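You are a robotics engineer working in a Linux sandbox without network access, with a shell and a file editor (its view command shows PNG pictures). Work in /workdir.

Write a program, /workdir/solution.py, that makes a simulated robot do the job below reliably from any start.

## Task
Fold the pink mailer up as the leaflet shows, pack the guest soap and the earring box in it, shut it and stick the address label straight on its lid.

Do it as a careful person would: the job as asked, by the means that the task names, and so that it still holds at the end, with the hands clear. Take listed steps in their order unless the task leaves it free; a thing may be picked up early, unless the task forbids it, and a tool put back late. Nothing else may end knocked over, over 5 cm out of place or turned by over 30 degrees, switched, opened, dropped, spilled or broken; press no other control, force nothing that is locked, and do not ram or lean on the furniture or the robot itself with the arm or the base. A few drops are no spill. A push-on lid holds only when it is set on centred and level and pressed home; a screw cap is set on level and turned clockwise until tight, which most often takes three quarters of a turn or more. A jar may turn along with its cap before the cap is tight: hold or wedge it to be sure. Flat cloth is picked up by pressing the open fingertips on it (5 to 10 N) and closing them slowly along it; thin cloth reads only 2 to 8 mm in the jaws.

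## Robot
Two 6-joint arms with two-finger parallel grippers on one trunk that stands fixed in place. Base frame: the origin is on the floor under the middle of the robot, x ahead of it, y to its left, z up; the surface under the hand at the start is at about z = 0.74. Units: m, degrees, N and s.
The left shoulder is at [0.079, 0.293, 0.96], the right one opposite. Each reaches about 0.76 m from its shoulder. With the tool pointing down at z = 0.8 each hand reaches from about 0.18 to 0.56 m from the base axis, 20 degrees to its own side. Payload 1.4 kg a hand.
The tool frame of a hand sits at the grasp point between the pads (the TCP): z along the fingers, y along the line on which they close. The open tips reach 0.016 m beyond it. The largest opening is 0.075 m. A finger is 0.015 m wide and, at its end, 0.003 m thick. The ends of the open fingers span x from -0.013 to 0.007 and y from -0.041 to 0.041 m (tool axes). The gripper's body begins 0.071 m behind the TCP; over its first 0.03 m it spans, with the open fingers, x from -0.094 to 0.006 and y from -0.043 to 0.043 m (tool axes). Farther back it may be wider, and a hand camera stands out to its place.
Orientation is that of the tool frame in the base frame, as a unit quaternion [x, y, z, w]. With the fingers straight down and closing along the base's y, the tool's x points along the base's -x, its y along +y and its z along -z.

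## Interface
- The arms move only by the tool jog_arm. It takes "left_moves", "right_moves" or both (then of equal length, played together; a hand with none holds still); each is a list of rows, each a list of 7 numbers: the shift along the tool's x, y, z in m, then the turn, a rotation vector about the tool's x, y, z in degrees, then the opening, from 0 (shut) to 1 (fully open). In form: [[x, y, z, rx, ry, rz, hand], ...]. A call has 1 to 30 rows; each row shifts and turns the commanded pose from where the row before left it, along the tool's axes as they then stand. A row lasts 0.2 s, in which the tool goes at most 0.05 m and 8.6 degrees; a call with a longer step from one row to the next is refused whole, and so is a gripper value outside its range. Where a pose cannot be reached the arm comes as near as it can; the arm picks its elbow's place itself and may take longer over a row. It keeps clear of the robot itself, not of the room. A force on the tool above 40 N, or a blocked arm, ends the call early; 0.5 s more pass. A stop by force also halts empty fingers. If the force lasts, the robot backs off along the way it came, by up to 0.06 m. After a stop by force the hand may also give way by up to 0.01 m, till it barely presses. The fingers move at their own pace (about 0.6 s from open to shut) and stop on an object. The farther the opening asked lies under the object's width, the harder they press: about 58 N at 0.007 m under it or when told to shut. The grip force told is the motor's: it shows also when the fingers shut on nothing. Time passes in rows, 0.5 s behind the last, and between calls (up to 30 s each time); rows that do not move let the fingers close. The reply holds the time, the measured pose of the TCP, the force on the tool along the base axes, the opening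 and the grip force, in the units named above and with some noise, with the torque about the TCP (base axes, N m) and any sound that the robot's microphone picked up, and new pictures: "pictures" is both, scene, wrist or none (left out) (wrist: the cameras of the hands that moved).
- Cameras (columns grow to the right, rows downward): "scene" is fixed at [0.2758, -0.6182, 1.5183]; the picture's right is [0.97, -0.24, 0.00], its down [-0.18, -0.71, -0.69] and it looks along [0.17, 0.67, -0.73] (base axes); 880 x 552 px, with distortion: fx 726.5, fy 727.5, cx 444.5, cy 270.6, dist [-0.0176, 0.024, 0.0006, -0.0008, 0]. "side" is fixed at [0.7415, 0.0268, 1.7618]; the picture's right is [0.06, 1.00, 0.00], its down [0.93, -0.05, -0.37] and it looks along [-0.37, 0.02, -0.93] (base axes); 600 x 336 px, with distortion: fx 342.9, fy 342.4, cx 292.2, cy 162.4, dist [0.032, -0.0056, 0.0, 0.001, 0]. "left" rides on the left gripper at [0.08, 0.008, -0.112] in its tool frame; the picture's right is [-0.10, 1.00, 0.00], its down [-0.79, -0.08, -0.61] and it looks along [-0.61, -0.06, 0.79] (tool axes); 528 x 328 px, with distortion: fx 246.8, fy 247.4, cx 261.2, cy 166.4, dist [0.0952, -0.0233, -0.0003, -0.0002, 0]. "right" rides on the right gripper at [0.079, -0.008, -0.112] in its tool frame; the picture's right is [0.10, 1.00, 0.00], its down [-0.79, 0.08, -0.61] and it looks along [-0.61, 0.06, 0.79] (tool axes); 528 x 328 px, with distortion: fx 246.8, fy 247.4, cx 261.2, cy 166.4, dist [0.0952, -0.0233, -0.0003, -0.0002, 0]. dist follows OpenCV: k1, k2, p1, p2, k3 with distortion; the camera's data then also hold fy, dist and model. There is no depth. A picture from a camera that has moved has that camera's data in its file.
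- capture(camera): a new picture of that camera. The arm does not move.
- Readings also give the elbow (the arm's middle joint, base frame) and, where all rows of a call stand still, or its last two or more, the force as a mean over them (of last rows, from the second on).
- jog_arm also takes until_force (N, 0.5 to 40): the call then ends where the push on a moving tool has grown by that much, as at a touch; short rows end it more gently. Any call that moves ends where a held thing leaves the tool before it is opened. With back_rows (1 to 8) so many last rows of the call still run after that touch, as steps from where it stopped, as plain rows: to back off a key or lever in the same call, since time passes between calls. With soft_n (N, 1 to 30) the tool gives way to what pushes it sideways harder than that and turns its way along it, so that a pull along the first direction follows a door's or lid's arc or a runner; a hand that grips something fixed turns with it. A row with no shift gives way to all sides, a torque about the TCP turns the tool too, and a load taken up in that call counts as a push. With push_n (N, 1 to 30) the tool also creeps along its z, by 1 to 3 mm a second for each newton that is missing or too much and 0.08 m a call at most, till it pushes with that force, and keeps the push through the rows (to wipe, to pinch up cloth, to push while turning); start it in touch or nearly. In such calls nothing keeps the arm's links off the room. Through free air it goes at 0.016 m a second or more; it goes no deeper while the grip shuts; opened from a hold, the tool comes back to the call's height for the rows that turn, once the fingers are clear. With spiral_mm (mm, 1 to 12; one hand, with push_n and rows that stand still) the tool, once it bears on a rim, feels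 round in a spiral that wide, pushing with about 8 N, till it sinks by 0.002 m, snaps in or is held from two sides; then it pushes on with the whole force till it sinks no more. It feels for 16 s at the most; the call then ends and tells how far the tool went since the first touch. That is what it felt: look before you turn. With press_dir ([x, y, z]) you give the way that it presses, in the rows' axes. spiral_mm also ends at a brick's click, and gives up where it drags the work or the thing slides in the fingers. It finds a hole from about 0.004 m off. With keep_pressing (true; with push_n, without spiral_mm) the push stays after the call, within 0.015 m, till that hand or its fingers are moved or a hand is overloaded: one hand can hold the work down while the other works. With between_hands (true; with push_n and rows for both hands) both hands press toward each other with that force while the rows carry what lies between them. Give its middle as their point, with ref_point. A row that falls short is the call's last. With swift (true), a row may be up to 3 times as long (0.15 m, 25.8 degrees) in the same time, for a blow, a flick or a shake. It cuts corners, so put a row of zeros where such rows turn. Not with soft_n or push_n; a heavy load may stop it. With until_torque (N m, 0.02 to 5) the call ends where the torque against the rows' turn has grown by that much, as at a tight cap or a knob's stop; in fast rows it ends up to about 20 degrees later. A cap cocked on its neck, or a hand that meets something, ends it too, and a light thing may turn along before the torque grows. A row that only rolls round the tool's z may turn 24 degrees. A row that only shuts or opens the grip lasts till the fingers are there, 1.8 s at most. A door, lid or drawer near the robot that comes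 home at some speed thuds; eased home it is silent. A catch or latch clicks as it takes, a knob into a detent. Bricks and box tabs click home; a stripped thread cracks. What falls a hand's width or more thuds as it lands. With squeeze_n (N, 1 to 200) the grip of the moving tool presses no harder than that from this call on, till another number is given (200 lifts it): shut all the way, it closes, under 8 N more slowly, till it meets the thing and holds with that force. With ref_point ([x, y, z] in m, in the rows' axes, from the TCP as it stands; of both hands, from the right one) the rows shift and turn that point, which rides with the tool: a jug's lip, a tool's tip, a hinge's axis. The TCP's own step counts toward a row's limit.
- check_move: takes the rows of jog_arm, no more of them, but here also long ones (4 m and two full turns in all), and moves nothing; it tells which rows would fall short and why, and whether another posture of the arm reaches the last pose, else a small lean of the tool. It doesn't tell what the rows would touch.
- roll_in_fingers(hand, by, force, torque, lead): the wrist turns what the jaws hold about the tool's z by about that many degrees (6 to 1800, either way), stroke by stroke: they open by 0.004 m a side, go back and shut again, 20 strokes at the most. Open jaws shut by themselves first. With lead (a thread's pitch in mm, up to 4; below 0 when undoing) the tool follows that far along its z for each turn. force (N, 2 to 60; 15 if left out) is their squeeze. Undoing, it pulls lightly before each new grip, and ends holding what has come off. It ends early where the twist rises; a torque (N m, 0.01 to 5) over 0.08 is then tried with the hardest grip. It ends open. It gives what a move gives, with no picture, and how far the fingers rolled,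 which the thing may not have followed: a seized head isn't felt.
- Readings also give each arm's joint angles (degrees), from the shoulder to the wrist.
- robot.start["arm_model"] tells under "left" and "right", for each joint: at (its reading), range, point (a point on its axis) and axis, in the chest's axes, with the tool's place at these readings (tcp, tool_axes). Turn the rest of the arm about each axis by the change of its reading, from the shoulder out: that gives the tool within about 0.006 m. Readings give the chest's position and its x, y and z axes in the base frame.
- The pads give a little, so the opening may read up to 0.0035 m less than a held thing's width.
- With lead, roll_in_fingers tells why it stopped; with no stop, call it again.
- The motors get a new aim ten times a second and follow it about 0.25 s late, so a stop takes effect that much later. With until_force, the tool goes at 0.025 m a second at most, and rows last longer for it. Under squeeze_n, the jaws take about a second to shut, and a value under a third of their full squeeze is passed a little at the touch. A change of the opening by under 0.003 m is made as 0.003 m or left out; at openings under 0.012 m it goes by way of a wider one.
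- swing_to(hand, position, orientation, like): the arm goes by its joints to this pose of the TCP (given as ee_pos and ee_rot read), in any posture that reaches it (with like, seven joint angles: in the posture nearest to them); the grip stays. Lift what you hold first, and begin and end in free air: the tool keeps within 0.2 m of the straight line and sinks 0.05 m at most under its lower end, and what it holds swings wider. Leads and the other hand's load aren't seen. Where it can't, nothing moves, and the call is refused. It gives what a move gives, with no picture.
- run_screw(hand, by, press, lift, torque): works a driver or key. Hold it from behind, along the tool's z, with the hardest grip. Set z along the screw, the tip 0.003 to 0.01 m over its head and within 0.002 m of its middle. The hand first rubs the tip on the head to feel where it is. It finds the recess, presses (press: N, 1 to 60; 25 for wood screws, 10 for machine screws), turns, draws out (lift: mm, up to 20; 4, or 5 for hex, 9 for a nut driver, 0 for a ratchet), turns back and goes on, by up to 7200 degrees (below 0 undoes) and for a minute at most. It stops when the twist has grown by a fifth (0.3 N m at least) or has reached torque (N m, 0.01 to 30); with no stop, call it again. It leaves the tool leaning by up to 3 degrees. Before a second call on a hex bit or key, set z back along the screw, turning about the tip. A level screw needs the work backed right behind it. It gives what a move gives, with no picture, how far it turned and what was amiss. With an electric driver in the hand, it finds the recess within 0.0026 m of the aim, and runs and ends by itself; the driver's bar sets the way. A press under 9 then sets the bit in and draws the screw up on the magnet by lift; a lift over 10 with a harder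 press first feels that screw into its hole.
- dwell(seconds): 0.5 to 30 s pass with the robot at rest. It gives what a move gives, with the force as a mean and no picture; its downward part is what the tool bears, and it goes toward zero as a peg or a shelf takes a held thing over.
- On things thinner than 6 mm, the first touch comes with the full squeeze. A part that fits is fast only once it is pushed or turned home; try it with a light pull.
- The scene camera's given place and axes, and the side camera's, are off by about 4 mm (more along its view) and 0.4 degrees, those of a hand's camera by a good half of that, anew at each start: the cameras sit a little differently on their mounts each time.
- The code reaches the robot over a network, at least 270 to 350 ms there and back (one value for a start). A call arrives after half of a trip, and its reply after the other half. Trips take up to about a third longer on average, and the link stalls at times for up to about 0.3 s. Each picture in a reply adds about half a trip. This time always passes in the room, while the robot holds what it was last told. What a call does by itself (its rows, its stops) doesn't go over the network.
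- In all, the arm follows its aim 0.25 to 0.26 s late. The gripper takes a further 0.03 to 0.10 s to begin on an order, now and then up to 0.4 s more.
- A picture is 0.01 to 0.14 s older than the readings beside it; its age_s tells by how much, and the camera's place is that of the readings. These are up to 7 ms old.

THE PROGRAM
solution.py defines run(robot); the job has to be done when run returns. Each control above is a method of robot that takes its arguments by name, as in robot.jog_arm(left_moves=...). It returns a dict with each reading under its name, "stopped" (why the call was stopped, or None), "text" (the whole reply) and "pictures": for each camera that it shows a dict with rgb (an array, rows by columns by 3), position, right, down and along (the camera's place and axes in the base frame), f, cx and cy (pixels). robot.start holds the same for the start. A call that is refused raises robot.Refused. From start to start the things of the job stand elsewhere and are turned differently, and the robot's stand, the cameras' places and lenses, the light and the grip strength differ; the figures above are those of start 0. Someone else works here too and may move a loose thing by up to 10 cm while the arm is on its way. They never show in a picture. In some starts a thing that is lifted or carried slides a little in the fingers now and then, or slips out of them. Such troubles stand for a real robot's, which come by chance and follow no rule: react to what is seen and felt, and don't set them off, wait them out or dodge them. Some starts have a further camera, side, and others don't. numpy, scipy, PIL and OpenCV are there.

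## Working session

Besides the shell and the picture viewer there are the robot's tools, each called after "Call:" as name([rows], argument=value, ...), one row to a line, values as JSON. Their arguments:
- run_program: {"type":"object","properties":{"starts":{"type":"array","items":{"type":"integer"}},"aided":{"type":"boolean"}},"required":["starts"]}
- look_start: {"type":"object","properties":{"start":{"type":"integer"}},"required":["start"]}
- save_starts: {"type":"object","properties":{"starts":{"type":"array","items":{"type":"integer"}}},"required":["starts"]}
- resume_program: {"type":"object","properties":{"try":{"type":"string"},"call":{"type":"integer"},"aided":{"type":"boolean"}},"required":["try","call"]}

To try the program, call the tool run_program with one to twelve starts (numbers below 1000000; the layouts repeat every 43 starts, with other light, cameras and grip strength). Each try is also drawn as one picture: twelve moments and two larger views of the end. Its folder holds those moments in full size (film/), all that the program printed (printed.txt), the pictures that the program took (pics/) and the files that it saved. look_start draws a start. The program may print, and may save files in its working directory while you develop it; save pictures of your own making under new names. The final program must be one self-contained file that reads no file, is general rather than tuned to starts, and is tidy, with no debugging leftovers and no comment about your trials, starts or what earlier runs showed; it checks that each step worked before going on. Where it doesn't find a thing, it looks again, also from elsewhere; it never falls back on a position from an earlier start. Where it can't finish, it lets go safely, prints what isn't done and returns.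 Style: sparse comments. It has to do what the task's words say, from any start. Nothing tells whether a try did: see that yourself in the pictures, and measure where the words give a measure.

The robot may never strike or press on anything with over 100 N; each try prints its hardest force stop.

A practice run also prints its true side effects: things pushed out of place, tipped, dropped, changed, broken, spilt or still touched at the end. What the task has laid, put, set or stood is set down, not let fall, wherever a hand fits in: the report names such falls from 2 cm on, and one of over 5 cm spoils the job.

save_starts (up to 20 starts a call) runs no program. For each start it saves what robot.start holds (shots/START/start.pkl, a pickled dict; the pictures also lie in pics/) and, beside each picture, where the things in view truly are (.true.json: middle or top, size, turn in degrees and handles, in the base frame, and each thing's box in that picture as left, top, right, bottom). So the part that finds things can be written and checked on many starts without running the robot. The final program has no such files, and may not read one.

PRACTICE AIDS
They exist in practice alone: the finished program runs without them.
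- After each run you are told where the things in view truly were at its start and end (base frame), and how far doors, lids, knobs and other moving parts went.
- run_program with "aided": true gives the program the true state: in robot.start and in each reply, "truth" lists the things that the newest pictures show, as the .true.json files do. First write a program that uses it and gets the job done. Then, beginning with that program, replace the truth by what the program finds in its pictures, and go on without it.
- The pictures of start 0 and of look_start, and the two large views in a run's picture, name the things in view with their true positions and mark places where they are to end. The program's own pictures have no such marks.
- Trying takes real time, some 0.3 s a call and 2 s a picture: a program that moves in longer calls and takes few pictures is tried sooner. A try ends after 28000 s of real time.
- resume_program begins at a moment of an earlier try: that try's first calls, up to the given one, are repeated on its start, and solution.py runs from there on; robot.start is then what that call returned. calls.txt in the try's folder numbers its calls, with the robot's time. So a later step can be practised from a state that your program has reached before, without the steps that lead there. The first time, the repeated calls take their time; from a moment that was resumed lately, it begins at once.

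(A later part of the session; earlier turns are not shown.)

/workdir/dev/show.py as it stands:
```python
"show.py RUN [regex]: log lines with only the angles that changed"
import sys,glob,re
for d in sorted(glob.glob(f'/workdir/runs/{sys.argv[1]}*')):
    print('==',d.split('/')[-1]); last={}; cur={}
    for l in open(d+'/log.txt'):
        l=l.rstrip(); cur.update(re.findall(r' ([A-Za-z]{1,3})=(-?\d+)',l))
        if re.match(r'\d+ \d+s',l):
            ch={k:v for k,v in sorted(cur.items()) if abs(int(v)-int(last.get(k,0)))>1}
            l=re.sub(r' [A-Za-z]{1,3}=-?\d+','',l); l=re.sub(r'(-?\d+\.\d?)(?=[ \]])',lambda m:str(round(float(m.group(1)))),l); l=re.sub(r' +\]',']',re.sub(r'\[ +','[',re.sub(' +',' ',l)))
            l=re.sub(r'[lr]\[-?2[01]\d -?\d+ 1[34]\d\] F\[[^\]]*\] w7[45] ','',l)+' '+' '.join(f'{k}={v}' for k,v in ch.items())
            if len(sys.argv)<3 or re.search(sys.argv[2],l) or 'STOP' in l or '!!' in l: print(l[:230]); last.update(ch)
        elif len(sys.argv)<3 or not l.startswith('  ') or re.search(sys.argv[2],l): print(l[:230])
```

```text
truly, parts that move: pink mailer left inner wall turns from 90 (shut) to 0 (open) degrees: -0 at the start, -0 to 110.5 on the way, 99 at the end; pink mailer right outer wall turns from 90 (shut) to 0 (open) degrees: -0 at the start, -0 to 90.4 on the way, 89.6 at the end; pink mailer left wall top turns from 90 (shut) to 0 (open) degrees: -0 at the start, -0 to 95.2 on the way, 80.2 at the end; pink mailer right front ear turns from 90 (shut) to 0 (open) degrees: -0 at the start, -78.7 to 172 on the way, 89.5 at the end; pink mailer right wall top turns from 90 (shut) to 0 (open) degrees: -0 at the start, -0 to 98.9 on the way, 80.7 at the end; pink mailer left outer wall turns from 90 (shut) to 0 (open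) degrees: -0 at the start, -0 to 90.4 on the way, 89.6 at the end; pink mailer right inner wall turns from 90 (shut) to 0 (open) degrees: -0 at the start, -0 to 110.1 on the way, 98.5 at the end; pink mailer left front ear turns from 90 (shut) to 0 (open) degrees: -0 at the start, -78.7 to 172 on the way, 89.5 at the end

start 63: the program ran to its end; ended at 572 s after 230 calls; force stops 1, the hardest at 40 N; side effects: order earrings broken; earring box was let fall 2 cm into its place; picture: runs/054_start63/film.png
truly, at the start (base frame, m): pink mailer middle [0.438, 0.045, 0.741], turned -86.0 degrees; guest soap middle [0.679, 0.219, 0.749], turned 51.0 degrees; pink mailer inside top [0.442, 0.046, 0.743], turned -86.0 degrees; earring box middle [0.375, 0.306, 0.749], turned -77.0 degrees; address label middle [0.61, -0.24, 0.815], turned -64.0 degrees; pink mailer left front ear middle [0.349, 0.152, 0.741], turned to -0.0 degrees (shut 90.0, open 0.0); pink mailer left outer wall middle [0.429, 0.169, 0.741], turned to -0.0 degrees (shut 90.0, open 0.0); pink mailer left wall top middle [0.426, 0.203, 0.741], turned to -0.0 degrees (shut 90.0, open 0.0); pink mailer left inner wall middle [0.424, 0.236, 0.741], turned to -0.0 degrees (shut 90.0, open 0.0); pink mailer front wall middle [0.356, 0.039, 0.741], turned to 0.0 degrees (shut 90.0, open 0.0); pink mailer left back ear middle [0.51, 0.163, 0.741], turned to 0.0 degrees (shut 90.0, open 0.0); pink mailer right front ear middle [0.365, -0.073, 0.741], turned to -0.0 degrees (shut 90.0, open 0.0); pink mailer back wall middle [0.52, 0.051, 0.741], turned to -0.0 degrees (shut 90.0, open 0.0); pink mailer right outer wall middle [0.446, -0.078, 0.741], turned to -0.0 degrees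 (shut 90.0, open 0.0); pink mailer right wall top middle [0.449, -0.112, 0.741], turned to -0.0 degrees (shut 90.0, open 0.0); pink mailer left lid wing middle [0.592, 0.161, 0.741], turned to 0.0 degrees (shut 90.0, open 0.0)
truly, at the end (base frame, m): pink mailer middle [0.365, 0.066, 0.741], turned -102.0 degrees; guest soap middle [0.37, 0.098, 0.752], turned -17.0 degrees; pink mailer inside top [0.369, 0.065, 0.743], turned -102.0 degrees; earring box middle [0.35, 0.023, 0.752], turned -111.0 degrees; address label middle [0.61, -0.24, 0.815], turned -64.0 degrees; pink mailer left lid wing middle [0.397, 0.142, 0.843], turned to 93.9 degrees (shut 90.0, open 0.0); pink mailer left wall top middle [0.384, 0.154, 0.803], turned to 80.0 degrees (shut 90.0, open 0.0); pink mailer left front ear middle [0.356, 0.161, 0.771], turned to 89.5 degrees (shut 90.0, open 0.0); pink mailer left outer wall middle [0.385, 0.158, 0.772], turned to 89.6 degrees (shut 90.0, open 0.0); pink mailer left inner wall middle [0.383, 0.151, 0.774], turned to 99.3 degrees (shut 90.0, open 0.0); pink mailer tuck flap middle [0.359, 0.068, 0.894], turned to 78.0 degrees (shut 90.0, open 0.0); pink mailer left back ear middle [0.413, 0.148, 0.771], turned to 89.5 degrees (shut 90.0, open 0.0); pink mailer lid middle [0.4, 0.058, 0.85], turned to 18.4 degrees (shut 90.0, open 0.0); pink mailer front wall middle [0.314, 0.078, 0.772], turned to 89.5 degrees (shut 90.0, open 0.0); pink mailer right lid wing middle [0.363, -0.012, 0.843], turned to 103.0 degrees (shut 90.0, open 0.0); pink mailer right wall top middle [0.345, -0.022, 0.803], turned to 84.2 degrees (shut 90.0, open 0.0)
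truly, parts that move: pink mailer left front ear turns from 90 (shut) to 0 (open) degrees: -0 at the start, -78.7 to 172 on the way, 89.5 at the end; pink mailer left outer wall turns from 90 (shut) to 0 (open) degrees: -0 at the start, -0 to 90.5 on the way, 89.6 at the end; pink mailer left wall top turns from 90 (shut) to 0 (open) degrees: -0 at the start, -0 to 89.5 on the way, 80 at the end; pink mailer left inner wall turns from 90 (shut) to 0 (open) degrees: -0 at the start, -0 to 111 on the way, 99.3 at the end; pink mailer front wall turns from 90 (shut) to 0 (open) degrees: 0 at the start, 0 to 166.7 on the way, 89.5 at the end; pink mailer left back ear turns from 90 (shut) to 0 (open) degrees: 0 at the start, 0 to 172 on the way, 89.5 at the end; pink mailer right front ear turns from 90 (shut) to 0 (open) degrees: -0 at the start, -78.7 to 172 on the way, 89.4 at the end; pink mailer back wall turns from 90 (shut) to 0 (open) degrees: -0 at the start, -0 to 91.6 on the way, 91.2 at the end

start 68: the program ran to its end; ended at 462 s after 187 calls; force stops 0; side effects: none; picture: runs/054_start68/film.png
truly, at the start (base frame, m): pink mailer middle [0.292, 0.095, 0.741], turned -88.0 degrees; guest soap middle [0.449, 0.283, 0.749], turned -14.0 degrees; pink mailer inside top [0.296, 0.095, 0.743], turned -88.0 degrees; earring box middle [0.393, 0.404, 0.749], turned 20.0 degrees; address label middle [0.536, -0.273, 0.815], turned -125.0 degrees; pink mailer right outer wall middle [0.295, -0.029, 0.741], turned to -0.0 degrees (shut 90.0, open 0.0); pink mailer right wall top middle [0.296, -0.063, 0.741], turned to -0.0 degrees (shut 90.0, open 0.0); pink mailer right front ear middle [0.214, -0.02, 0.741], turned to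 -0.0 degrees (shut 90.0, open 0.0); pink mailer right inner wall middle [0.297, -0.096, 0.741], turned to -0.0 degrees (shut 90.0, open 0.0); pink mailer right back ear middle [0.375, -0.015, 0.741], turned to 0.0 degrees (shut 90.0, open 0.0); pink mailer left wall top middle [0.287, 0.253, 0.741], turned to -0.0 degrees (shut 90.0, open 0.0); pink mailer front wall middle [0.21, 0.093, 0.741], turned to 0.0 degrees (shut 90.0, open 0.0); pink mailer left outer wall middle [0.288, 0.219, 0.741], turned to -0.0 degrees (shut 90.0, open 0.0); pink mailer left inner wall middle [0.286, 0.286, 0.741], turned to -0.0 degrees (shut 90.0, open 0.0); pink mailer left back ear middle [0.369, 0.21, 0.741], turned to 0.0 degrees (shut 90.0, open 0.0); pink mailer back wall middle [0.374, 0.097, 0.741], turned to -0.0 degrees (shut 90.0, open 0.0)
truly, at the end (base frame, m): pink mailer middle [0.4, 0.008, 0.741], turned -95.0 degrees; guest soap middle [0.449, 0.283, 0.749], turned -14.0 degrees; earring box middle [0.393, 0.404, 0.749], turned 20.0 degrees; address label middle [0.536, -0.273, 0.815], turned -125.0 degrees; pink mailer left wall top middle [0.411, 0.139, 0.793], turned to 42.9 degrees (shut 90.0, open 0.0); pink mailer right lid wing middle [0.449, -0.101, 0.852], turned to -0.5 degrees (shut 90.0, open 0.0); pink mailer left inner wall middle [0.408, 0.11, 0.805], turned to 68.2 degrees (shut 90.0, open 0.0); pink mailer left lid wing middle [0.467, 0.107, 0.852], turned to 0.0 degrees (shut 90.0, open 0.0); pink mailer right wall top middle [0.392, -0.082, 0.803], turned to 79.4 degrees (shut 90.0, open 0.0); pink mailer left outer wall middle [0.409, 0.12, 0.766], turned to 51.6 degrees (shut 90.0, open 0.0); pink mailer left front ear middle [0.378, 0.101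, 0.771], turned to 89.0 degrees (shut 90.0, open 0.0); pink mailer right outer wall middle [0.392, -0.085, 0.772], turned to 89.6 degrees (shut 90.0, open 0.0); pink mailer right front ear middle [0.362, -0.079, 0.771], turned to 89.4 degrees (shut 90.0, open 0.0); pink mailer right inner wall middle [0.392, -0.078, 0.774], turned to 99.8 degrees (shut 90.0, open 0.0); pink mailer right back ear middle [0.422, -0.084, 0.772], turned to 89.4 degrees (shut 90.0, open 0.0); pink mailer left back ear middle [0.438, 0.096, 0.772], turned to 88.9 degrees (shut 90.0, open 0.0)
truly, parts that move: pink mailer right outer wall turns from 90 (shut) to 0 (open) degrees: -0 at the start, -0.1 to 90.8 on the way, 89.6 at the end; pink mailer right wall top turns from 90 (shut) to 0 (open) degrees: -0 at the start, -0 to 86.7 on the way, 79.4 at the end; pink mailer right front ear turns from 90 (shut) to 0 (open) degrees: -0 at the start, -78.7 to 172 on the way, 89.4 at the end; pink mailer right inner wall turns from 90 (shut) to 0 (open) degrees: -0 at the start, -0.1 to 112 on the way, 99.8 at the end; pink mailer right back ear turns from 90 (shut) to 0 (open) degrees: 0 at the start, 0 to 172 on the way, 89.4 at the end; pink mailer left wall top turns from 90 (shut) to 0 (open) degrees: -0 at the start, -0 to 74.3 on the way, 42.9 at the end; pink mailer front wall turns from 90 (shut) to 0 (open) degrees: 0 at the start, 0 to 167.3 on the way, 88.2 at the end; pink mailer left outer wall turns from 90 (shut) to 0 (open) degrees: -0 at the start, -0 to 90.5 on the way, 51.6 at the end

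start 44: the program ran to its end; ended at 351 s after 134 calls; force stops 2, the hardest at 44 N; side effects: none; picture: runs/054_start44/film.png
truly, at the start (base frame, m): pink mailer middle [0.285, -0.017, 0.741], turned -102.0 degrees; guest soap middle [0.574, 0.233, 0.749], turned 175.0 degrees; pink mailer inside top [0.289, -0.018, 0.743], turned -102.0 degrees; earring box middle [0.431, 0.361, 0.749], turned 165.0 degrees; address label middle [0.378, -0.335, 0.815], turned -123.0 degrees; pink mailer back wall middle [0.365, -0.034, 0.741], turned to -0.0 degrees (shut 90.0, open 0.0); pink mailer right back ear middle [0.341, -0.144, 0.741], turned to 0.0 degrees (shut 90.0, open 0.0); pink mailer right outer wall middle [0.26, -0.139, 0.741], turned to -0.0 degrees (shut 90.0, open 0.0); pink mailer right wall top middle [0.253, -0.172, 0.741], turned to -0.0 degrees (shut 90.0, open 0.0); pink mailer left inner wall middle [0.323, 0.169, 0.741], turned to -0.0 degrees (shut 90.0, open 0.0); pink mailer lid middle [0.444, -0.05, 0.741], turned to -0.0 degrees (shut 90.0, open 0.0); pink mailer right lid wing middle [0.423, -0.153, 0.741], turned to 0.0 degrees (shut 90.0, open 0.0); pink mailer front wall middle [0.205, -0.001, 0.741], turned to 0.0 degrees (shut 90.0, open 0.0); pink mailer right front ear middle [0.183, -0.111, 0.741], turned to -0.0 degrees (shut 90.0, open 0.0); pink mailer right inner wall middle [0.246, -0.204, 0.741], turned to -0.0 degrees (shut 90.0, open 0.0); pink mailer left wall top middle [0.317, 0.137, 0.741], turned to -0.0 degrees (shut 90.0, open 0.0)
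truly, at the end (base frame, m): pink mailer middle [0.394, 0.017, 0.751], turned -103.0 degrees; guest soap middle [0.574, 0.233, 0.749], turned 175.0 degrees; pink mailer inside top [0.398, 0.016, 0.751], turned -103.0 degrees; earring box middle [0.431, 0.361, 0.749], turned 165.0 degrees; address label middle [0.378, -0.335, 0.815], turned -123.0 degrees; pink mailer left front ear middle [0.381, 0.136, 0.787], turned to 5.0 degrees (shut 90.0, open 0.0); pink mailer right inner wall middle [0.35, -0.168, 0.751], turned to -0.1 degrees (shut 90.0, open 0.0); pink mailer right front ear middle [0.314, -0.073, 0.792], turned to -42.5 degrees (shut 90.0, open 0.0); pink mailer right wall top middle [0.358, -0.136, 0.751], turned to -0.0 degrees (shut 90.0, open 0.0); pink mailer right outer wall middle [0.366, -0.103, 0.751], turned to 0.5 degrees (shut 90.0, open 0.0); pink mailer left inner wall middle [0.439, 0.203, 0.752], turned to 0.4 degrees (shut 90.0, open 0.0); pink mailer left wall top middle [0.431, 0.171, 0.751], turned to 1.1 degrees (shut 90.0, open 0.0); pink mailer left outer wall middle [0.423, 0.138, 0.751], turned to 0.0 degrees (shut 90.0, open 0.0); pink mailer right back ear middle [0.446, -0.086, 0.77], turned to 93.0 degrees (shut 90.0, open 0.0); pink mailer front wall middle [0.353, 0.027, 0.789], turned to 96.7 degrees (shut 90.0, open 0.0); pink mailer left back ear middle [0.487, 0.087, 0.77], turned to 92.0 degrees (shut 90.0, open 0.0)
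truly, parts that move: pink mailer back wall turns from 90 (shut) to 0 (open) degrees: -0 at the start, -0 to 58.7 on the way, 22.3 at the end; pink mailer right back ear turns from 90 (shut) to 0 (open) degrees: 0 at the start, 0 to 172 on the way, 93 at the end; pink mailer right outer wall turns from 90 (shut) to 0 (open) degrees: -0 at the start, -0 to 3.7 on the way, 0.5 at the end; pink mailer right wall top turns from 90 (shut) to 0 (open) degrees: -0 at the start, -0.1 to -0 on the way, -0 at the end; pink mailer left inner wall turns from 90 (shut) to 0 (open) degrees: -0 at the start, -0 to 0.4 on the way, 0.4 at the end; pink mailer lid turns from 90 (shut) to 0 (open) degrees: -0 at the start, -0.2 to 0.4 on the way, -0.2 at the end; pink mailer right lid wing turns from 90 (shut) to 0 (open) degrees: 0 at the start, 0 to 0.1 on the way, 0 at the end; pink mailer front wall turns from 90 (shut) to 0 (open) degrees: 0 at the start, 0 to 166.7 on the way, 96.7 at the end

start 43: the program ran to its end; ended at 561 s after 223 calls; force stops 0; side effects: order earrings broken; picture: runs/054_start43/film.png
truly, at the start (base frame, m): pink mailer middle [0.386, -0.06, 0.741], turned -70.0 degrees; guest soap middle [0.367, 0.275, 0.749], turned 19.0 degrees; pink mailer inside top [0.39, -0.059, 0.743], turned -70.0 degrees; earring box middle [0.305, 0.379, 0.749], turned 116.0 degrees; address label middle [0.536, -0.235, 0.815], turned -65.0 degrees; pink mailer front wall middle [0.309, -0.089, 0.741], turned to 0.0 degrees (shut 90.0, open 0.0); pink mailer left inner wall middle [0.319, 0.119, 0.741], turned to -0.0 degrees (shut 90.0, open 0.0); pink mailer right front ear middle [0.35, -0.194, 0.741], turned to -0.0 degrees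 (shut 90.0, open 0.0); pink mailer left wall top middle [0.331, 0.088, 0.741], turned to -0.0 degrees (shut 90.0, open 0.0); pink mailer left outer wall middle [0.343, 0.056, 0.741], turned to -0.0 degrees (shut 90.0, open 0.0); pink mailer left back ear middle [0.422, 0.073, 0.741], turned to 0.0 degrees (shut 90.0, open 0.0); pink mailer right outer wall middle [0.429, -0.176, 0.741], turned to -0.0 degrees (shut 90.0, open 0.0); pink mailer left front ear middle [0.271, 0.017, 0.741], turned to -0.0 degrees (shut 90.0, open 0.0); pink mailer right wall top middle [0.441, -0.208, 0.741], turned to -0.0 degrees (shut 90.0, open 0.0); pink mailer left lid wing middle [0.502, 0.094, 0.741], turned to 0.0 degrees (shut 90.0, open 0.0); pink mailer back wall middle [0.463, -0.032, 0.741], turned to -0.0 degrees (shut 90.0, open 0.0)
truly, at the end (base frame, m): pink mailer middle [0.403, 0.016, 0.741], turned -95.0 degrees; guest soap middle [0.404, 0.048, 0.752], turned -5.0 degrees; pink mailer inside top [0.407, 0.015, 0.743], turned -95.0 degrees; earring box middle [0.395, -0.014, 0.752], turned 173.0 degrees; address label middle [0.536, -0.235, 0.815], turned -65.0 degrees; pink mailer left lid wing middle [0.44, 0.093, 0.853], turned to 93.7 degrees (shut 90.0, open 0.0); pink mailer left wall top middle [0.41, 0.106, 0.803], turned to 78.2 degrees (shut 90.0, open 0.0); pink mailer right lid wing middle [0.427, -0.063, 0.853], turned to 103.6 degrees (shut 90.0, open 0.0); pink mailer right wall top middle [0.395, -0.074, 0.803], turned to 81.1 degrees (shut 90.0, open 0.0); pink mailer left front ear middle [0.381, 0.108, 0.771], turned to 89.6 degrees (shut 90.0, open 0.0); pink mailer left outer wall middle [0.411, 0.109, 0.772], turned to 89.7 degrees (shut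 90.0, open 0.0); pink mailer left inner wall middle [0.41, 0.102, 0.774], turned to 100.9 degrees (shut 90.0, open 0.0); pink mailer right outer wall middle [0.395, -0.077, 0.772], turned to 89.6 degrees (shut 90.0, open 0.0); pink mailer right inner wall middle [0.395, -0.07, 0.774], turned to 98.2 degrees (shut 90.0, open 0.0); pink mailer left back ear middle [0.439, 0.103, 0.771], turned to 89.5 degrees (shut 90.0, open 0.0); pink mailer tuck flap middle [0.449, 0.012, 0.928], turned to 17.0 degrees (shut 90.0, open 0.0)
truly, parts that move: pink mailer front wall turns from 90 (shut) to 0 (open) degrees: 0 at the start, 0 to 167.1 on the way, 89.5 at the end; pink mailer left inner wall turns from 90 (shut) to 0 (open) degrees: -0 at the start, -0 to 110.1 on the way, 100.9 at the end; pink mailer right front ear turns from 90 (shut) to 0 (open) degrees: -0 at the start, -78.7 to 172 on the way, 89.5 at the end; pink mailer left wall top turns from 90 (shut) to 0 (open) degrees: -0 at the start, -0 to 82.3 on the way, 78.2 at the end; pink mailer left outer wall turns from 90 (shut) to 0 (open) degrees: -0 at the start, -0 to 90.7 on the way, 89.7 at the end; pink mailer left back ear turns from 90 (shut) to 0 (open) degrees: 0 at the start, 0 to 172 on the way, 89.5 at the end; pink mailer right outer wall turns from 90 (shut) to 0 (open) degrees: -0 at the start, -0 to 90.4 on the way, 89.6 at the end; pink mailer left front ear turns from 90 (shut) to 0 (open) degrees: -0 at the start, -78.7 to 172 on the way, 89.6 at the end

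start 69: the program ran to its end; ended at 156 s after 66 calls; force stops 0; side effects: order earrings broken; picture: runs/054_start69/film.png
truly, at the start (base frame, m): pink mailer middle [0.469, -0.067, 0.741], turned 64.0 degrees; guest soap middle [0.632, 0.288, 0.749], turned -138.0 degrees; pink mailer inside top [0.466, -0.065, 0.743], turned 64.0 degrees; earring box middle [0.535, 0.263, 0.749], turned 6.0 degrees; address label middle [0.416, -0.362, 0.815], turned -65.0 degrees; pink mailer left back ear middle [0.348, -0.133, 0.741], turned to 0.0 degrees (shut 90.0, open 0.0); pink mailer left lid wing middle [0.277, -0.09, 0.741], turned to -0.0 degrees (shut 90.0, open 0.0); pink mailer left outer wall middle [0.415, -0.178, 0.741], turned to -0.0 degrees (shut 90.0, open 0.0); pink mailer left wall top middle [0.401, -0.209, 0.741], turned to 0.0 degrees (shut 90.0, open 0.0); pink mailer left inner wall middle [0.386, -0.238, 0.741], turned to 0.0 degrees (shut 90.0, open 0.0); pink mailer back wall middle [0.395, -0.031, 0.741], turned to -0.0 degrees (shut 90.0, open 0.0); pink mailer lid middle [0.323, 0.004, 0.741], turned to -0.0 degrees (shut 90.0, open 0.0); pink mailer tuck flap middle [0.254, 0.037, 0.741], turned to -0.0 degrees (shut 90.0, open 0.0); pink mailer left front ear middle [0.493, -0.203, 0.741], turned to -0.0 degrees (shut 90.0, open 0.0); label feeder middle [0.461, -0.341, 0.777], turned -65.0 degrees; pink mailer front wall middle [0.543, -0.102, 0.741], turned to 0.0 degrees (shut 90.0, open 0.0)
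truly, at the end (base frame, m): pink mailer middle [0.413, 0.013, 0.742], turned -65.0 degrees; guest soap middle [0.632, 0.288, 0.749], turned -138.0 degrees; pink mailer inside top [0.417, 0.015, 0.743], turned -65.0 degrees; earring box middle [0.405, 0.333, 0.749], turned -20.0 degrees; address label middle [0.416, -0.362, 0.815], turned -65.0 degrees; pink mailer right front ear middle [0.388, -0.123, 0.742], turned to 0.1 degrees (shut 90.0, open 0.0); pink mailer left inner wall middle [0.332, 0.186, 0.742], turned to 0.0 degrees (shut 90.0, open 0.0); pink mailer left wall top middle [0.346, 0.156, 0.742], turned to -0.0 degrees (shut 90.0, open 0.0); pink mailer left back ear middle [0.438, 0.149, 0.742], turned to 0.1 degrees (shut 90.0, open 0.0); pink mailer left outer wall middle [0.36, 0.125, 0.742], turned to 0.0 degrees (shut 90.0, open 0.0); pink mailer right wall top middle [0.481, -0.129, 0.742], turned to 0.0 degrees (shut 90.0, open 0.0); pink mailer right inner wall middle [0.495, -0.159, 0.742], turned to -0.0 degrees (shut 90.0, open 0.0); pink mailer right outer wall middle [0.466, -0.099, 0.742], turned to 0.0 degrees (shut 90.0, open 0.0); label feeder middle [0.461, -0.341, 0.777], turned -65.0 degrees; pink mailer left lid wing middle [0.516, 0.177, 0.742], turned to 0.1 degrees (shut 90.0, open 0.0); pink mailer front wall middle [0.339, -0.022, 0.741], turned to 0.0 degrees (shut 90.0, open 0.0)
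truly, parts that move: pink mailer left back ear turns from 90 (shut) to 0 (open) degrees: 0 at the start, 0 to 0.1 on the way, 0.1 at the end; pink mailer left lid wing turns from 90 (shut) to 0 (open) degrees: -0 at the start, -0 to 0.1 on the way, 0.1 at the end; pink mailer left outer wall turns from 90 (shut) to 0 (open) degrees: -0 at the start, -0 to -0 on the way, 0 at the end; pink mailer left wall top turns from 90 (shut) to 0 (open) degrees: 0 at the start, 0 to 0 on the way, -0 at the end; pink mailer left inner wall turns from 90 (shut) to 0 (open) degrees: 0 at the start, 0 to 0 on the way, 0 at the end; pink mailer back wall turns from 90 (shut) to 0 (open) degrees: -0 at the start, -0 to -0 on the way, -0 at the end; pink mailer lid turns from 90 (shut) to 0 (open) degrees: -0 at the start, -0 to -0 on the way, 0 at the end; pink mailer tuck flap turns from 90 (shut) to 0 (open) degrees: -0 at the start, -0 to -0 on the way, 0 at the end

start 46: the program ran to its end; ended at 338 s after 137 calls; force stops 0; side effects: order earrings broken; picture: runs/054_start46/film.png
truly, at the start (base frame, m): pink mailer middle [0.505, 0.099, 0.741], turned 38.0 degrees; guest soap middle [0.599, 0.377, 0.749], turned 169.0 degrees; pink mailer inside top [0.503, 0.102, 0.743], turned 38.0 degrees; earring box middle [0.363, 0.381, 0.749], turned -165.0 degrees; address label middle [0.454, -0.205, 0.815], turned -116.0 degrees; pink mailer left inner wall middle [0.355, -0.018, 0.741], turned to -0.0 degrees (shut 90.0, open 0.0); pink mailer left wall top middle [0.381, 0.002, 0.741], turned to -0.0 degrees (shut 90.0, open 0.0); pink mailer left outer wall middle [0.407, 0.023, 0.741], turned to -0.0 degrees (shut 90.0, open 0.0);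 pink mailer left back ear middle [0.367, 0.094, 0.741], turned to 0.0 degrees (shut 90.0, open 0.0); pink mailer tuck flap middle [0.359, 0.288, 0.741], turned to -0.0 degrees (shut 90.0, open 0.0); pink mailer left lid wing middle [0.323, 0.164, 0.741], turned to 0.0 degrees (shut 90.0, open 0.0); pink mailer lid middle [0.406, 0.228, 0.741], turned to -0.0 degrees (shut 90.0, open 0.0); pink mailer left front ear middle [0.466, -0.033, 0.741], turned to -0.0 degrees (shut 90.0, open 0.0); pink mailer back wall middle [0.455, 0.164, 0.741], turned to -0.0 degrees (shut 90.0, open 0.0); pink mailer right lid wing middle [0.488, 0.292, 0.741], turned to 0.0 degrees (shut 90.0, open 0.0); label feeder middle [0.499, -0.227, 0.777], turned -116.0 degrees
truly, at the end (base frame, m): pink mailer middle [0.433, 0.128, 0.755], turned -119.0 degrees; guest soap middle [0.543, 0.442, 0.749], turned 162.0 degrees; pink mailer inside top [0.437, 0.126, 0.755], turned -119.0 degrees; earring box middle [0.391, 0.476, 0.749], turned 162.0 degrees; address label middle [0.454, -0.205, 0.815], turned -116.0 degrees; pink mailer left front ear middle [0.437, 0.247, 0.8], turned to -43.2 degrees (shut 90.0, open 0.0); pink mailer right inner wall middle [0.34, -0.039, 0.756], turned to -0.1 degrees (shut 90.0, open 0.0); pink mailer right wall top middle [0.356, -0.01, 0.755], turned to -0.1 degrees (shut 90.0, open 0.0); pink mailer right back ear middle [0.458, 0.011, 0.764], turned to 89.3 degrees (shut 90.0, open 0.0); pink mailer right outer wall middle [0.373, 0.02, 0.755], turned to 0.6 degrees (shut 90.0, open 0.0); pink mailer right front ear middle [0.333, 0.062, 0.8], turned to -43.2 degrees (shut 90.0, open 0.0); pink mailer left wall top middle [0.51, 0.266, 0.755],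 turned to 0.0 degrees (shut 90.0, open 0.0); pink mailer left inner wall middle [0.526, 0.295, 0.755], turned to 0.0 degrees (shut 90.0, open 0.0); pink mailer left outer wall middle [0.493, 0.236, 0.755], turned to 0.0 degrees (shut 90.0, open 0.0); pink mailer right lid wing middle [0.523, -0.041, 0.742], turned to 0.9 degrees (shut 90.0, open 0.0); label feeder middle [0.499, -0.227, 0.777], turned -116.0 degrees
truly, parts that move: pink mailer left inner wall turns from 90 (shut) to 0 (open) degrees: -0 at the start, -0 to -0 on the way, 0 at the end; pink mailer left wall top turns from 90 (shut) to 0 (open) degrees: -0 at the start, -0 to -0 on the way, 0 at the end; pink mailer left outer wall turns from 90 (shut) to 0 (open) degrees: -0 at the start, -0 to 1.7 on the way, 0 at the end; pink mailer left back ear turns from 90 (shut) to 0 (open) degrees: 0 at the start, 0 to 172 on the way, 91.3 at the end; pink mailer tuck flap turns from 90 (shut) to 0 (open) degrees: -0 at the start, -0 to -0 on the way, 0 at the end; pink mailer left lid wing turns from 90 (shut) to 0 (open) degrees: 0 at the start, 0 to 0.1 on the way, 0.1 at the end; pink mailer lid turns from 90 (shut) to 0 (open) degrees: -0 at the start, -0.1 to 0.4 on the way, 0.2 at the end; pink mailer left front ear turns from 90 (shut) to 0 (open) degrees: -0 at the start, -78.7 to 0.1 on the way, -43.2 at the end

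start 51: the program ran to its end; ended at 153 s after 66 calls; force stops 0; side effects: none; picture: runs/054_start51/film.png
truly, at the start (base frame, m): pink mailer middle [0.346, -0.045, 0.741], turned 111.0 degrees; guest soap middle [0.435, 0.188, 0.749], turned 100.0 degrees; pink mailer inside top [0.342, -0.047, 0.743], turned 111.0 degrees; earring box middle [0.292, 0.264, 0.749], turned 130.0 degrees; address label middle [0.271, -0.424, 0.815], turned -118.0 degrees; pink mailer left back ear middle [0.311, -0.179, 0.741], turned to 0.0 degrees (shut 90.0, open 0.0); pink mailer back wall middle [0.269, -0.075, 0.741], turned to -0.0 degrees (shut 90.0, open 0.0); pink mailer left outer wall middle [0.39, -0.161, 0.741], turned to -0.0 degrees (shut 90.0, open 0.0); pink mailer left lid wing middle [0.231, -0.201, 0.741], turned to 0.0 degrees (shut 90.0, open 0.0); pink mailer left wall top middle [0.402, -0.193, 0.741], turned to -0.0 degrees (shut 90.0, open 0.0); pink mailer lid middle [0.194, -0.103, 0.741], turned to -0.0 degrees (shut 90.0, open 0.0); pink mailer left inner wall middle [0.414, -0.224, 0.741], turned to -0.0 degrees (shut 90.0, open 0.0); pink mailer left front ear middle [0.461, -0.122, 0.741], turned to -0.0 degrees (shut 90.0, open 0.0); pink mailer front wall middle [0.422, -0.016, 0.741], turned to 0.0 degrees (shut 90.0, open 0.0); pink mailer right wall top middle [0.29, 0.102, 0.741], turned to -0.0 degrees (shut 90.0, open 0.0); pink mailer right inner wall middle [0.278, 0.133, 0.741], turned to -0.0 degrees (shut 90.0, open 0.0)
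truly, at the end (base frame, m): pink mailer middle [0.358, -0.037, 0.742], turned -146.0 degrees; guest soap middle [0.407, 0.326, 0.749], turned 160.0 degrees; pink mailer inside top [0.36, -0.04, 0.743], turned -146.0 degrees; earring box middle [0.292, 0.264, 0.749], turned 130.0 degrees; address label middle [0.271, -0.424, 0.815], turned -118.0 degrees; pink mailer right lid wing middle [0.363, -0.23, 0.742], turned to 0.1 degrees (shut 90.0, open 0.0); pink mailer right back ear middle [0.31, -0.167, 0.742], turned to 0.2 degrees (shut 90.0, open 0.0); pink mailer left front ear middle [0.406, 0.093, 0.742], turned to 0.1 degrees (shut 90.0, open 0.0); pink mailer front wall middle [0.312, 0.031, 0.742], turned to -0.0 degrees (shut 90.0, open 0.0); pink mailer right wall top middle [0.227, -0.126, 0.742], turned to 0.0 degrees (shut 90.0, open 0.0); pink mailer right inner wall middle [0.2, -0.144, 0.742], turned to 0.0 degrees (shut 90.0, open 0.0); pink mailer right outer wall middle [0.255, -0.107, 0.742], turned to 0.0 degrees (shut 90.0, open 0.0); pink mailer lid middle [0.449, -0.171, 0.742], turned to 0.0 degrees (shut 90.0, open 0.0); pink mailer back wall middle [0.404, -0.105, 0.742], turned to -0.0 degrees (shut 90.0, open 0.0); label feeder middle [0.315, -0.447, 0.777], turned -118.0 degrees; pink mailer tuck flap middle [0.492, -0.235, 0.742], turned to 0.0 degrees (shut 90.0, open 0.0)
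truly, parts that move: pink mailer left back ear turns from 90 (shut) to 0 (open) degrees: 0 at the start, 0 to 0.1 on the way, 0.1 at the end; pink mailer back wall turns from 90 (shut) to 0 (open) degrees: -0 at the start, -0 to -0 on the way, -0 at the end; pink mailer left outer wall turns from 90 (shut) to 0 (open) degrees: -0 at the start, -0 to -0 on the way, 0 at the end; pink mailer left lid wing turns from 90 (shut) to 0 (open) degrees: 0 at the start, 0 to 0.1 on the way, 0.1 at the end; pink mailer left wall top turns from 90 (shut) to 0 (open) degrees: -0 at the start, -0 to -0 on the way, 0 at the end; pink mailer lid turns from 90 (shut) to 0 (open) degrees: -0 at the start, -0 to -0 on the way, 0 at the end; pink mailer left inner wall turns from 90 (shut) to 0 (open) degrees: -0 at the start, -0 to -0 on the way, 0 at the end; pink mailer left front ear turns from 90 (shut) to 0 (open) degrees: -0 at the start, -0 to 0.1 on the way, 0.1 at the end

start 76: the program ran to its end; ended at 329 s after 122 calls; force stops 0; side effects: order earrings broken; picture: runs/054_start76/film.png
truly, at the start (base frame, m): pink mailer middle [0.454, -0.019, 0.741], turned -108.0 degrees; guest soap middle [0.618, 0.146, 0.749], turned 142.0 degrees; pink mailer inside top [0.458, -0.02, 0.743], turned -108.0 degrees; earring box middle [0.434, 0.263, 0.749], turned 1.0 degrees; address label middle [0.415, -0.459, 0.815], turned -81.0 degrees; pink mailer left front ear middle [0.412, 0.113, 0.741], turned to -0.0 degrees (shut 90.0, open 0.0); pink mailer front wall middle [0.377, 0.006, 0.741], turned to 0.0 degrees (shut 90.0, open 0.0); pink mailer left outer wall middle [0.493, 0.099, 0.741], turned to -0.0 degrees (shut 90.0, open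 0.0); pink mailer right front ear middle [0.343, -0.101, 0.741], turned to -0.0 degrees (shut 90.0, open 0.0); pink mailer left wall top middle [0.503, 0.131, 0.741], turned to -0.0 degrees (shut 90.0, open 0.0); pink mailer left inner wall middle [0.513, 0.163, 0.741], turned to -0.0 degrees (shut 90.0, open 0.0); pink mailer right outer wall middle [0.416, -0.137, 0.741], turned to -0.0 degrees (shut 90.0, open 0.0); pink mailer right wall top middle [0.406, -0.169, 0.741], turned to -0.0 degrees (shut 90.0, open 0.0); pink mailer right inner wall middle [0.396, -0.201, 0.741], turned to -0.0 degrees (shut 90.0, open 0.0); pink mailer left back ear middle [0.566, 0.063, 0.741], turned to 0.0 degrees (shut 90.0, open 0.0); pink mailer back wall middle [0.533, -0.044, 0.741], turned to -0.0 degrees (shut 90.0, open 0.0)
truly, at the end (base frame, m): pink mailer middle [0.442, 0.005, 0.761], turned -97.0 degrees; guest soap middle [0.535, 0.33, 0.749], turned 160.0 degrees; pink mailer inside top [0.446, 0.004, 0.761], turned -97.0 degrees; earring box middle [0.388, 0.33, 0.749], turned -20.0 degrees; address label middle [0.415, -0.459, 0.815], turned -81.0 degrees; pink mailer right front ear middle [0.38, -0.094, 0.814], turned to -43.6 degrees (shut 90.0, open 0.0); pink mailer right inner wall middle [0.417, -0.184, 0.762], turned to -0.0 degrees (shut 90.0, open 0.0); pink mailer left front ear middle [0.424, 0.121, 0.806], turned to 5.0 degrees (shut 90.0, open 0.0); pink mailer right wall top middle [0.421, -0.152, 0.762], turned to -0.0 degrees (shut 90.0, open 0.0); pink mailer right outer wall middle [0.426, -0.118, 0.762], turned to 0.5 degrees (shut 90.0, open 0.0); pink mailer left inner wall middle [0.467, 0.194, 0.762], turned to 0.9 degrees (shut 90.0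, open 0.0); pink mailer left wall top middle [0.462, 0.162, 0.761], turned to 1.1 degrees (shut 90.0, open 0.0); pink mailer left outer wall middle [0.458, 0.128, 0.761], turned to 0.0 degrees (shut 90.0, open 0.0); pink mailer right back ear middle [0.506, -0.093, 0.764], turned to 91.9 degrees (shut 90.0, open 0.0); pink mailer front wall middle [0.408, 0.009, 0.808], turned to 95.3 degrees (shut 90.0, open 0.0); pink mailer left back ear middle [0.529, 0.083, 0.765], turned to 92.6 degrees (shut 90.0, open 0.0)
truly, parts that move: pink mailer left front ear turns from 90 (shut) to 0 (open) degrees: -0 at the start, -78.7 to 13.8 on the way, 5 at the end; pink mailer front wall turns from 90 (shut) to 0 (open) degrees: 0 at the start, 0 to 167.2 on the way, 95.3 at the end; pink mailer left outer wall turns from 90 (shut) to 0 (open) degrees: -0 at the start, -0 to 0.9 on the way, 0 at the end; pink mailer right front ear turns from 90 (shut) to 0 (open) degrees: -0 at the start, -78.7 to -0 on the way, -43.6 at the end; pink mailer left wall top turns from 90 (shut) to 0 (open) degrees: -0 at the start, -0 to 1.3 on the way, 1.1 at the end; pink mailer left inner wall turns from 90 (shut) to 0 (open) degrees: -0 at the start, -0 to 0.9 on the way, 0.9 at the end; pink mailer right outer wall turns from 90 (shut) to 0 (open) degrees: -0 at the start, -0 to 4.4 on the way, 0.5 at the end; pink mailer right wall top turns from 90 (shut) to 0 (open) degrees: -0 at the start, -0.1 to -0 on the way, -0 at the end

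start 64: the program ran to its end; ended at 209 s after 84 calls; force stops 0; side effects: order earrings broken; picture: runs/054_start64/film.png
truly, at the start (base frame, m): pink mailer middle [0.468, -0.017, 0.741], turned 65.0 degrees; guest soap middle [0.475, 0.299, 0.749], turned -138.0 degrees; pink mailer inside top [0.464, -0.015, 0.743], turned 65.0 degrees; earring box middle [0.362, 0.304, 0.749], turned -103.0 degrees; address label middle [0.596, -0.431, 0.815], turned -76.0 degrees; pink mailer left back ear middle [0.348, -0.086, 0.741], turned to 0.0 degrees (shut 90.0, open 0.0); pink mailer left lid wing middle [0.277, -0.044, 0.741], turned to 0.0 degrees (shut 90.0, open 0.0); pink mailer left wall top middle [0.402, -0.16, 0.741], turned to -0.0 degrees (shut 90.0, open 0.0); pink mailer left outer wall middle [0.416, -0.13, 0.741], turned to -0.0 degrees (shut 90.0, open 0.0); pink mailer left inner wall middle [0.388, -0.19, 0.741], turned to -0.0 degrees (shut 90.0, open 0.0); pink mailer back wall middle [0.393, 0.017, 0.741], turned to -0.0 degrees (shut 90.0, open 0.0); pink mailer lid middle [0.32, 0.051, 0.741], turned to -0.0 degrees (shut 90.0, open 0.0); pink mailer left front ear middle [0.494, -0.153, 0.741], turned to -0.0 degrees (shut 90.0, open 0.0); pink mailer tuck flap middle [0.25, 0.083, 0.741], turned to -0.0 degrees (shut 90.0, open 0.0); pink mailer front wall middle [0.542, -0.051, 0.741], turned to 0.0 degrees (shut 90.0, open 0.0); pink mailer right lid wing middle [0.364, 0.146, 0.741], turned to 0.0 degrees (shut 90.0, open 0.0)
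truly, at the end (base frame, m): pink mailer middle [0.413, 0.008, 0.742], turned -54.0 degrees; guest soap middle [0.532, 0.338, 0.749], turned 161.0 degrees; pink mailer inside top [0.417, 0.011, 0.743], turned -54.0 degrees; earring box middle [0.383, 0.372, 0.749], turned -109.0 degrees; address label middle [0.596, -0.431, 0.815], turned -76.0 degrees; pink mailer left inner wall middle [0.301, 0.163, 0.742], turned to 0.0 degrees (shut 90.0, open 0.0); pink mailer right front ear middle [0.414, -0.13, 0.742], turned to 0.1 degrees (shut 90.0, open 0.0); pink mailer left wall top middle [0.321, 0.136, 0.742], turned to -0.0 degrees (shut 90.0, open 0.0); pink mailer left back ear middle [0.412, 0.147, 0.742], turned to 0.1 degrees (shut 90.0, open 0.0); pink mailer left outer wall middle [0.34, 0.109, 0.742], turned to 0.0 degrees (shut 90.0, open 0.0); pink mailer left lid wing middle [0.484, 0.188, 0.742], turned to 0.1 degrees (shut 90.0, open 0.0); pink mailer front wall middle [0.347, -0.04, 0.742], turned to -0.0 degrees (shut 90.0, open 0.0); pink mailer right outer wall middle [0.486, -0.092, 0.742], turned to 0.0 degrees (shut 90.0, open 0.0); pink mailer right wall top middle [0.506, -0.119, 0.742], turned to 0.0 degrees (shut 90.0, open 0.0); pink mailer right inner wall middle [0.525, -0.146, 0.742], turned to 0.0 degrees (shut 90.0, open 0.0); pink mailer left front ear middle [0.282, 0.052, 0.742], turned to 0.1 degrees (shut 90.0, open 0.0)
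truly, parts that move: pink mailer left back ear turns from 90 (shut) to 0 (open) degrees: 0 at the start, 0 to 0.1 on the way, 0.1 at the end; pink mailer left lid wing turns from 90 (shut) to 0 (open) degrees: 0 at the start, 0 to 0.1 on the way, 0.1 at the end; pink mailer left wall top turns from 90 (shut) to 0 (open) degrees: -0 at the start, -0 to -0 on the way, -0 at the end; pink mailer left outer wall turns from 90 (shut) to 0 (open) degrees: -0 at the start, -0 to 0.1 on the way, 0 at the end; pink mailer left inner wall turns from 90 (shut) to 0 (open) degrees: -0 at the start, -0 to -0 on the way, 0 at the end; pink mailer back wall turns from 90 (shut) to 0 (open) degrees: -0 at the start, -0 to -0 on the way, -0 at the end; pink mailer lid turns from 90 (shut) to 0 (open) degrees: -0 at the start, -0 to -0 on the way, 0 at the end; pink mailer left front ear turns from 90 (shut) to 0 (open) degrees: -0 at the start, -0 to 0.1 on the way, 0.1 at the end
```

```bash
cd /workdir && python3 dev/show.py 054 '##|TROUBLE|wall ' | cut -c1-200 | head -170
```

```text
== 054_start43
## arranged for [390.  50.] -90 [387.9  27.2] -82
## creased [391.8  44.2] -90
144 374s stroke_side:487 l[-90 11 20] F[-2 2 12] w11 M(2,-4,0,t1) !! heard: click B=86 F=81 L=-3 LBE=90 LFE=90 LI=101 LT=80 LW=90 RBE=82 RFE=93 RW=14
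155 404s stroke_side:487 r[88 22 25] F[1 -2 16] w9 M(-4,-2,-1) !! heard: click B=90 F=88 RBE=90 RFE=90 RI=100 RT=81 RW=90
## walls [402.   12.3] -93
TROUBLE a pose is out of reach ['pack:85', 'pack:680', 'take:642', 'to:67']
197 491s put:654 l[30 7 13] F[-2 -3 1] w58 M(0,-1,-1) box(31,-3,12,-91,t0) !! heard: crack L=-1 LT=78 RI=98
## packed [403.1  11.3] -93
## flaps [404.   15.3] -94
wall 3272
== 054_start44
## arranged for [355.  40.] -90 [349.9  36.6] -94
67 181s press_front:349 l[-39 -9 18] F[-2 -5 10] w25 r[32 9 28] F[6 0 16] w0 M(4,5,-3) STOP row 10 (right hand): the force on the tool passed its limit at 4 B=24 F=163 LBE=92 LFE=-79 RBE=88 RFE=-79
TROUBLE stopped in row 10 (right hand): the force on the tool passed its limit at 44 N (the readings are from after th ['fold_front:337', 'press_front:349', 'run:193', 'play:591']
TROUBLE fold front ear failed: it did not take ['make_creases:826', 'until:804']
114 298s fold_front_ear:382 l[-115 -60 22] F[2 2 -2] w28 M(10,10,-6) STOP row 26 (right hand): the force on the tool passed its limit at 4 F=97 LFE=8 RBE=93 RFE=-42
TROUBLE stopped in row 26 (right hand): the force on the tool passed its limit at 40 N (the readings are from after th ['fold_front_ear:382', 'run:193', 'play:591']
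During handling of the above exception, another exception occurred:

Traceback (most recent call last):
core.Trouble: fold front ear failed: stopped in row 26 (right hand): the force on the tool passed its limit at 40 N (the readings are from after the stop); the commanded pose is now the measured one

wall 1797
== 054_start46
24 60s put:654 l[147 356 9] F[-4 1 2] w59 M(10,-3,1) box(142,367,9,124,t0) !! heard: crack 
## arranged for [385. 130.] -90 [384.6 135. ] -81
TROUBLE the front wall did not come up ['fold_front:333']
TROUBLE a pose is out of reach ['square:413', 'haul:405', 'to:67', 'joints_for:335']
TROUBLE a pose is out of reach ['square:413', 'haul:405', 'to:67', 'joints_for:335']
TROUBLE square failed: a pose is out of reach ['make_creases:824', 'keep_square:811', 'until:804']
TROUBLE a pose is out of reach ['square:413', 'haul:405', 'to:67', 'joints_for:335']
TROUBLE a pose is out of reach ['square:413', 'haul:405', 'to:67', 'joints_for:335']
 is out of reach

During handling of the above exception, another exception occurred:

Traceback (most recent call last):
core.Trouble: square failed: a pose is out of reach

wall 1512
== 054_start47
15 40s put:654 l[-238 -137 8] F[0 -3 2] w58 M(5,-3,-1) box(-237,-146,9,-6,t0) !! heard: crack 
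## arranged for [400.  10.] -90 [416.5  19.9] -95
TROUBLE the front wall did not come up ['fold_front:333']
## creased [411.7   8.8] -90
138 342s stroke_side:487 l[-92 23 24] F[-1 -4 16] w10 M(4,-6,0) !! heard: click B=86 F=83 L=-3 LBE=90 LFE=90 LI=100 LT=81 LW=90 RBE=90 RFE=95 RW=34
156 390s stroke_side:487 r[90 16 32] F[0 -2 17] w12 M(0,-4,-2) !! heard: click B=90 F=89 RFE=90 RI=100 RT=80 RW=90
## walls [403.7   7.7] -94
TROUBLE the earring box is not in the fingers ['pack:85', 'pack:680', 'take:645', 'check_hold:650']
TROUBLE the earring box is not in the fingers ['pack:85', 'pack:680', 'take:645', 'check_hold:650']
TROUBLE pack failed: the earring box is not in the fingers ['until:804']
## packed [404.7   7.7] -94
## flaps [417.6  14.9] -92
## shut [357.6  81. ] -103
wall 3363
== 054_start51
Traceback (most recent call last):
core.Trouble: bring blank failed: it did not take

wall 593
== 054_start56
## arranged for [400.  10.] -90 [394.4  25.2] -95
49 132s fold_front:336 l[-33 -1 53] F[0 0 6] w25 r[57 -6 6] F[0 4 5] w0 M(18,-5,-9) STOP row 4 (left hand): the force on the tool passed its limit at 40 B=23 F=122 LBE=92 RBE=88
TROUBLE stopped in row 4 (left hand): the force on the tool passed its limit at 40 N (the readings are from after the  ['fold_front:336', 'run:193', 'play:591']
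## creased [406.9  12.6] -88
124 328s stroke_side:487 l[-88 21 24] F[-1 -3 15] w9 M(10,-16,-1) !! heard: click B=86 F=82 LBE=90 LFE=90 LI=99 LT=81 LW=90 RBE=90 RFE=96 RW=34
136 359s stroke_side:487 r[90 23 24] F[1 -2 14] w9 M(7,-16,-2) !! heard: click B=90 F=89 RFE=90 RI=99 RT=81 RW=90
## walls [403.   10.5] -95
174 439s put:654 l[31 9 12] F[-2 -2 2] w59 M(11,-15,-2) box(26,5,12,-90,t0) !! heard: crack 
## packed [403.9  11.5] -96
## flaps [410.    9.7] -96
wall 2980
== 054_start61
24 64s put:654 l[-412 133 9] F[-1 -1 2] w59 M(-10,-0,2) !! heard: crack 
## arranged for [400.  10.] -90 [387.8  -2.6] -93
TROUBLE the front wall did not come up ['fold_front:333']
## creased [416.3  11.6] -89
155 398s stroke_side:487 l[-89 24 26] F[-2 -1 12] w9 M(-10,-0,2) !! heard: click B=86 F=84 L=-3 LBE=90 LFE=90 LI=100 LT=80 LW=90 RBE=91 RFE=96 RW=34
167 433s stroke_side:487 r[86 19 24] F[3 -2 14] w9 M(-13,-0,2) !! heard: click B=90 F=89 RFE=90 RI=100 RT=80 RW=90
## walls [401.3  12. ] -95
TROUBLE a pose is out of reach ['pack:85', 'pack:680', 'take:642', 'to:67']
## packed [402.3  12. ] -95
## flaps [405.7  24.9] -97
wall 3322
== 054_start63
16 44s put:654 l[-282 -13 7] F[0 0 2] w59 M(3,1,-1) !! heard: crack 
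## arranged for [400.  10.] -90 [412.8  22.8] -89
74 203s fold_front_ear:382 r[56 -47 30] F[0 0 0] w8 M(4,2,-0) STOP row 29 (left hand): the force on the tool passed its limit at 40 B=22 F=89 LBE=92 LFE=90 RBE=88 RFE=172
TROUBLE stopped in row 29 (left hand): the force on the tool passed its limit at 40 N (the readings are from after the ['fold_front_ear:382', 'run:193', 'play:591']
## creased [409.   10.7] -95
121 313s stroke_side:487 l[-88 22 25] F[-1 -3 17] w9 M(3,1,-1) !! heard: click B=86 F=82 LBE=90 LI=100 LT=80 LW=90 RBE=90 RFE=91 RW=33
137 358s shut_on_side:474 r[89 17 34] F[-2 2 0] w9 M(1,2,-1,t1) !! heard: click B=90 F=89 RI=100 RT=80 RW=90
## walls [400.1   6.5] -93
TROUBLE a pose is out of reach ['pack:85', 'pack:680', 'take:642', 'to:67']
184 462s put:653 l[31 7 35] F[0 0 2] w44 M(3,1,-1,t1) soap(-37,-3,12,89,t1) box(30,5,36,-1,t1) !! left hand out of reach: row 5 (row 5: the arm would meet the other arm; short by 0.011 m and 0 degrees
TROUBLE row 5 (row 5: the arm would meet the other arm; short by 0.011 m and 0.0 degrees) ['pack:85', 'pack:687', 'put:653', 'run:193']
## packed [405.1   5.6] -93
## flaps [423.  11.] -94
## shut [362.8  67.7] -101
wall 3308
== 054_start64
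25 69s put:654 l[316 232 8] F[-2 1 1] w59 M(3,5,0) box(317,241,9,-174,t0) !! heard: crack 
Traceback (most recent call last):
core.Trouble: bring blank failed: it did not take

wall 834
== 054_start68
## arranged for [360. -10.] -90 [355.9   0.7] -87
## creased [380.  -11.2] -88
157 397s stroke_side:487 r[90 22 23] F[-1 -2 14] w9 M(1,2,-0) !! heard: click B=85 F=82 L=-6 LBE=90 LFE=90 LI=110 LT=70 LW=90 RBE=89 RFE=89 RI=100 RT=80 RW=90
## walls [398.8   9.9] -95
wall 3151
== 054_start69
16 43s put:654 l[332 223 8] F[-1 -1 1] w59 M(6,-11,-0) box(331,233,9,-84,t0) !! heard: crack 
Traceback (most recent call last):
core.Trouble: bring blank failed: it did not take

wall 660
== 054_start76
24 62s put:654 l[-312 -160 8] F[2 -3 1] w59 M(1,-3,-0) box(-312,-171,9,88,t0) !! heard: crack 
## arranged for [400.  10.] -90 [422.2   4.7] -98
TROUBLE fold front ear failed: it did not take ['make_creases:826', 'until:804']
", line 804, in until
core.Trouble: fold front ear failed: it did not take

During handling of the above exception, another exception occurred:

Traceback (most recent call last):
core.Trouble: fold front ear failed: it did not take

wall 1472
```

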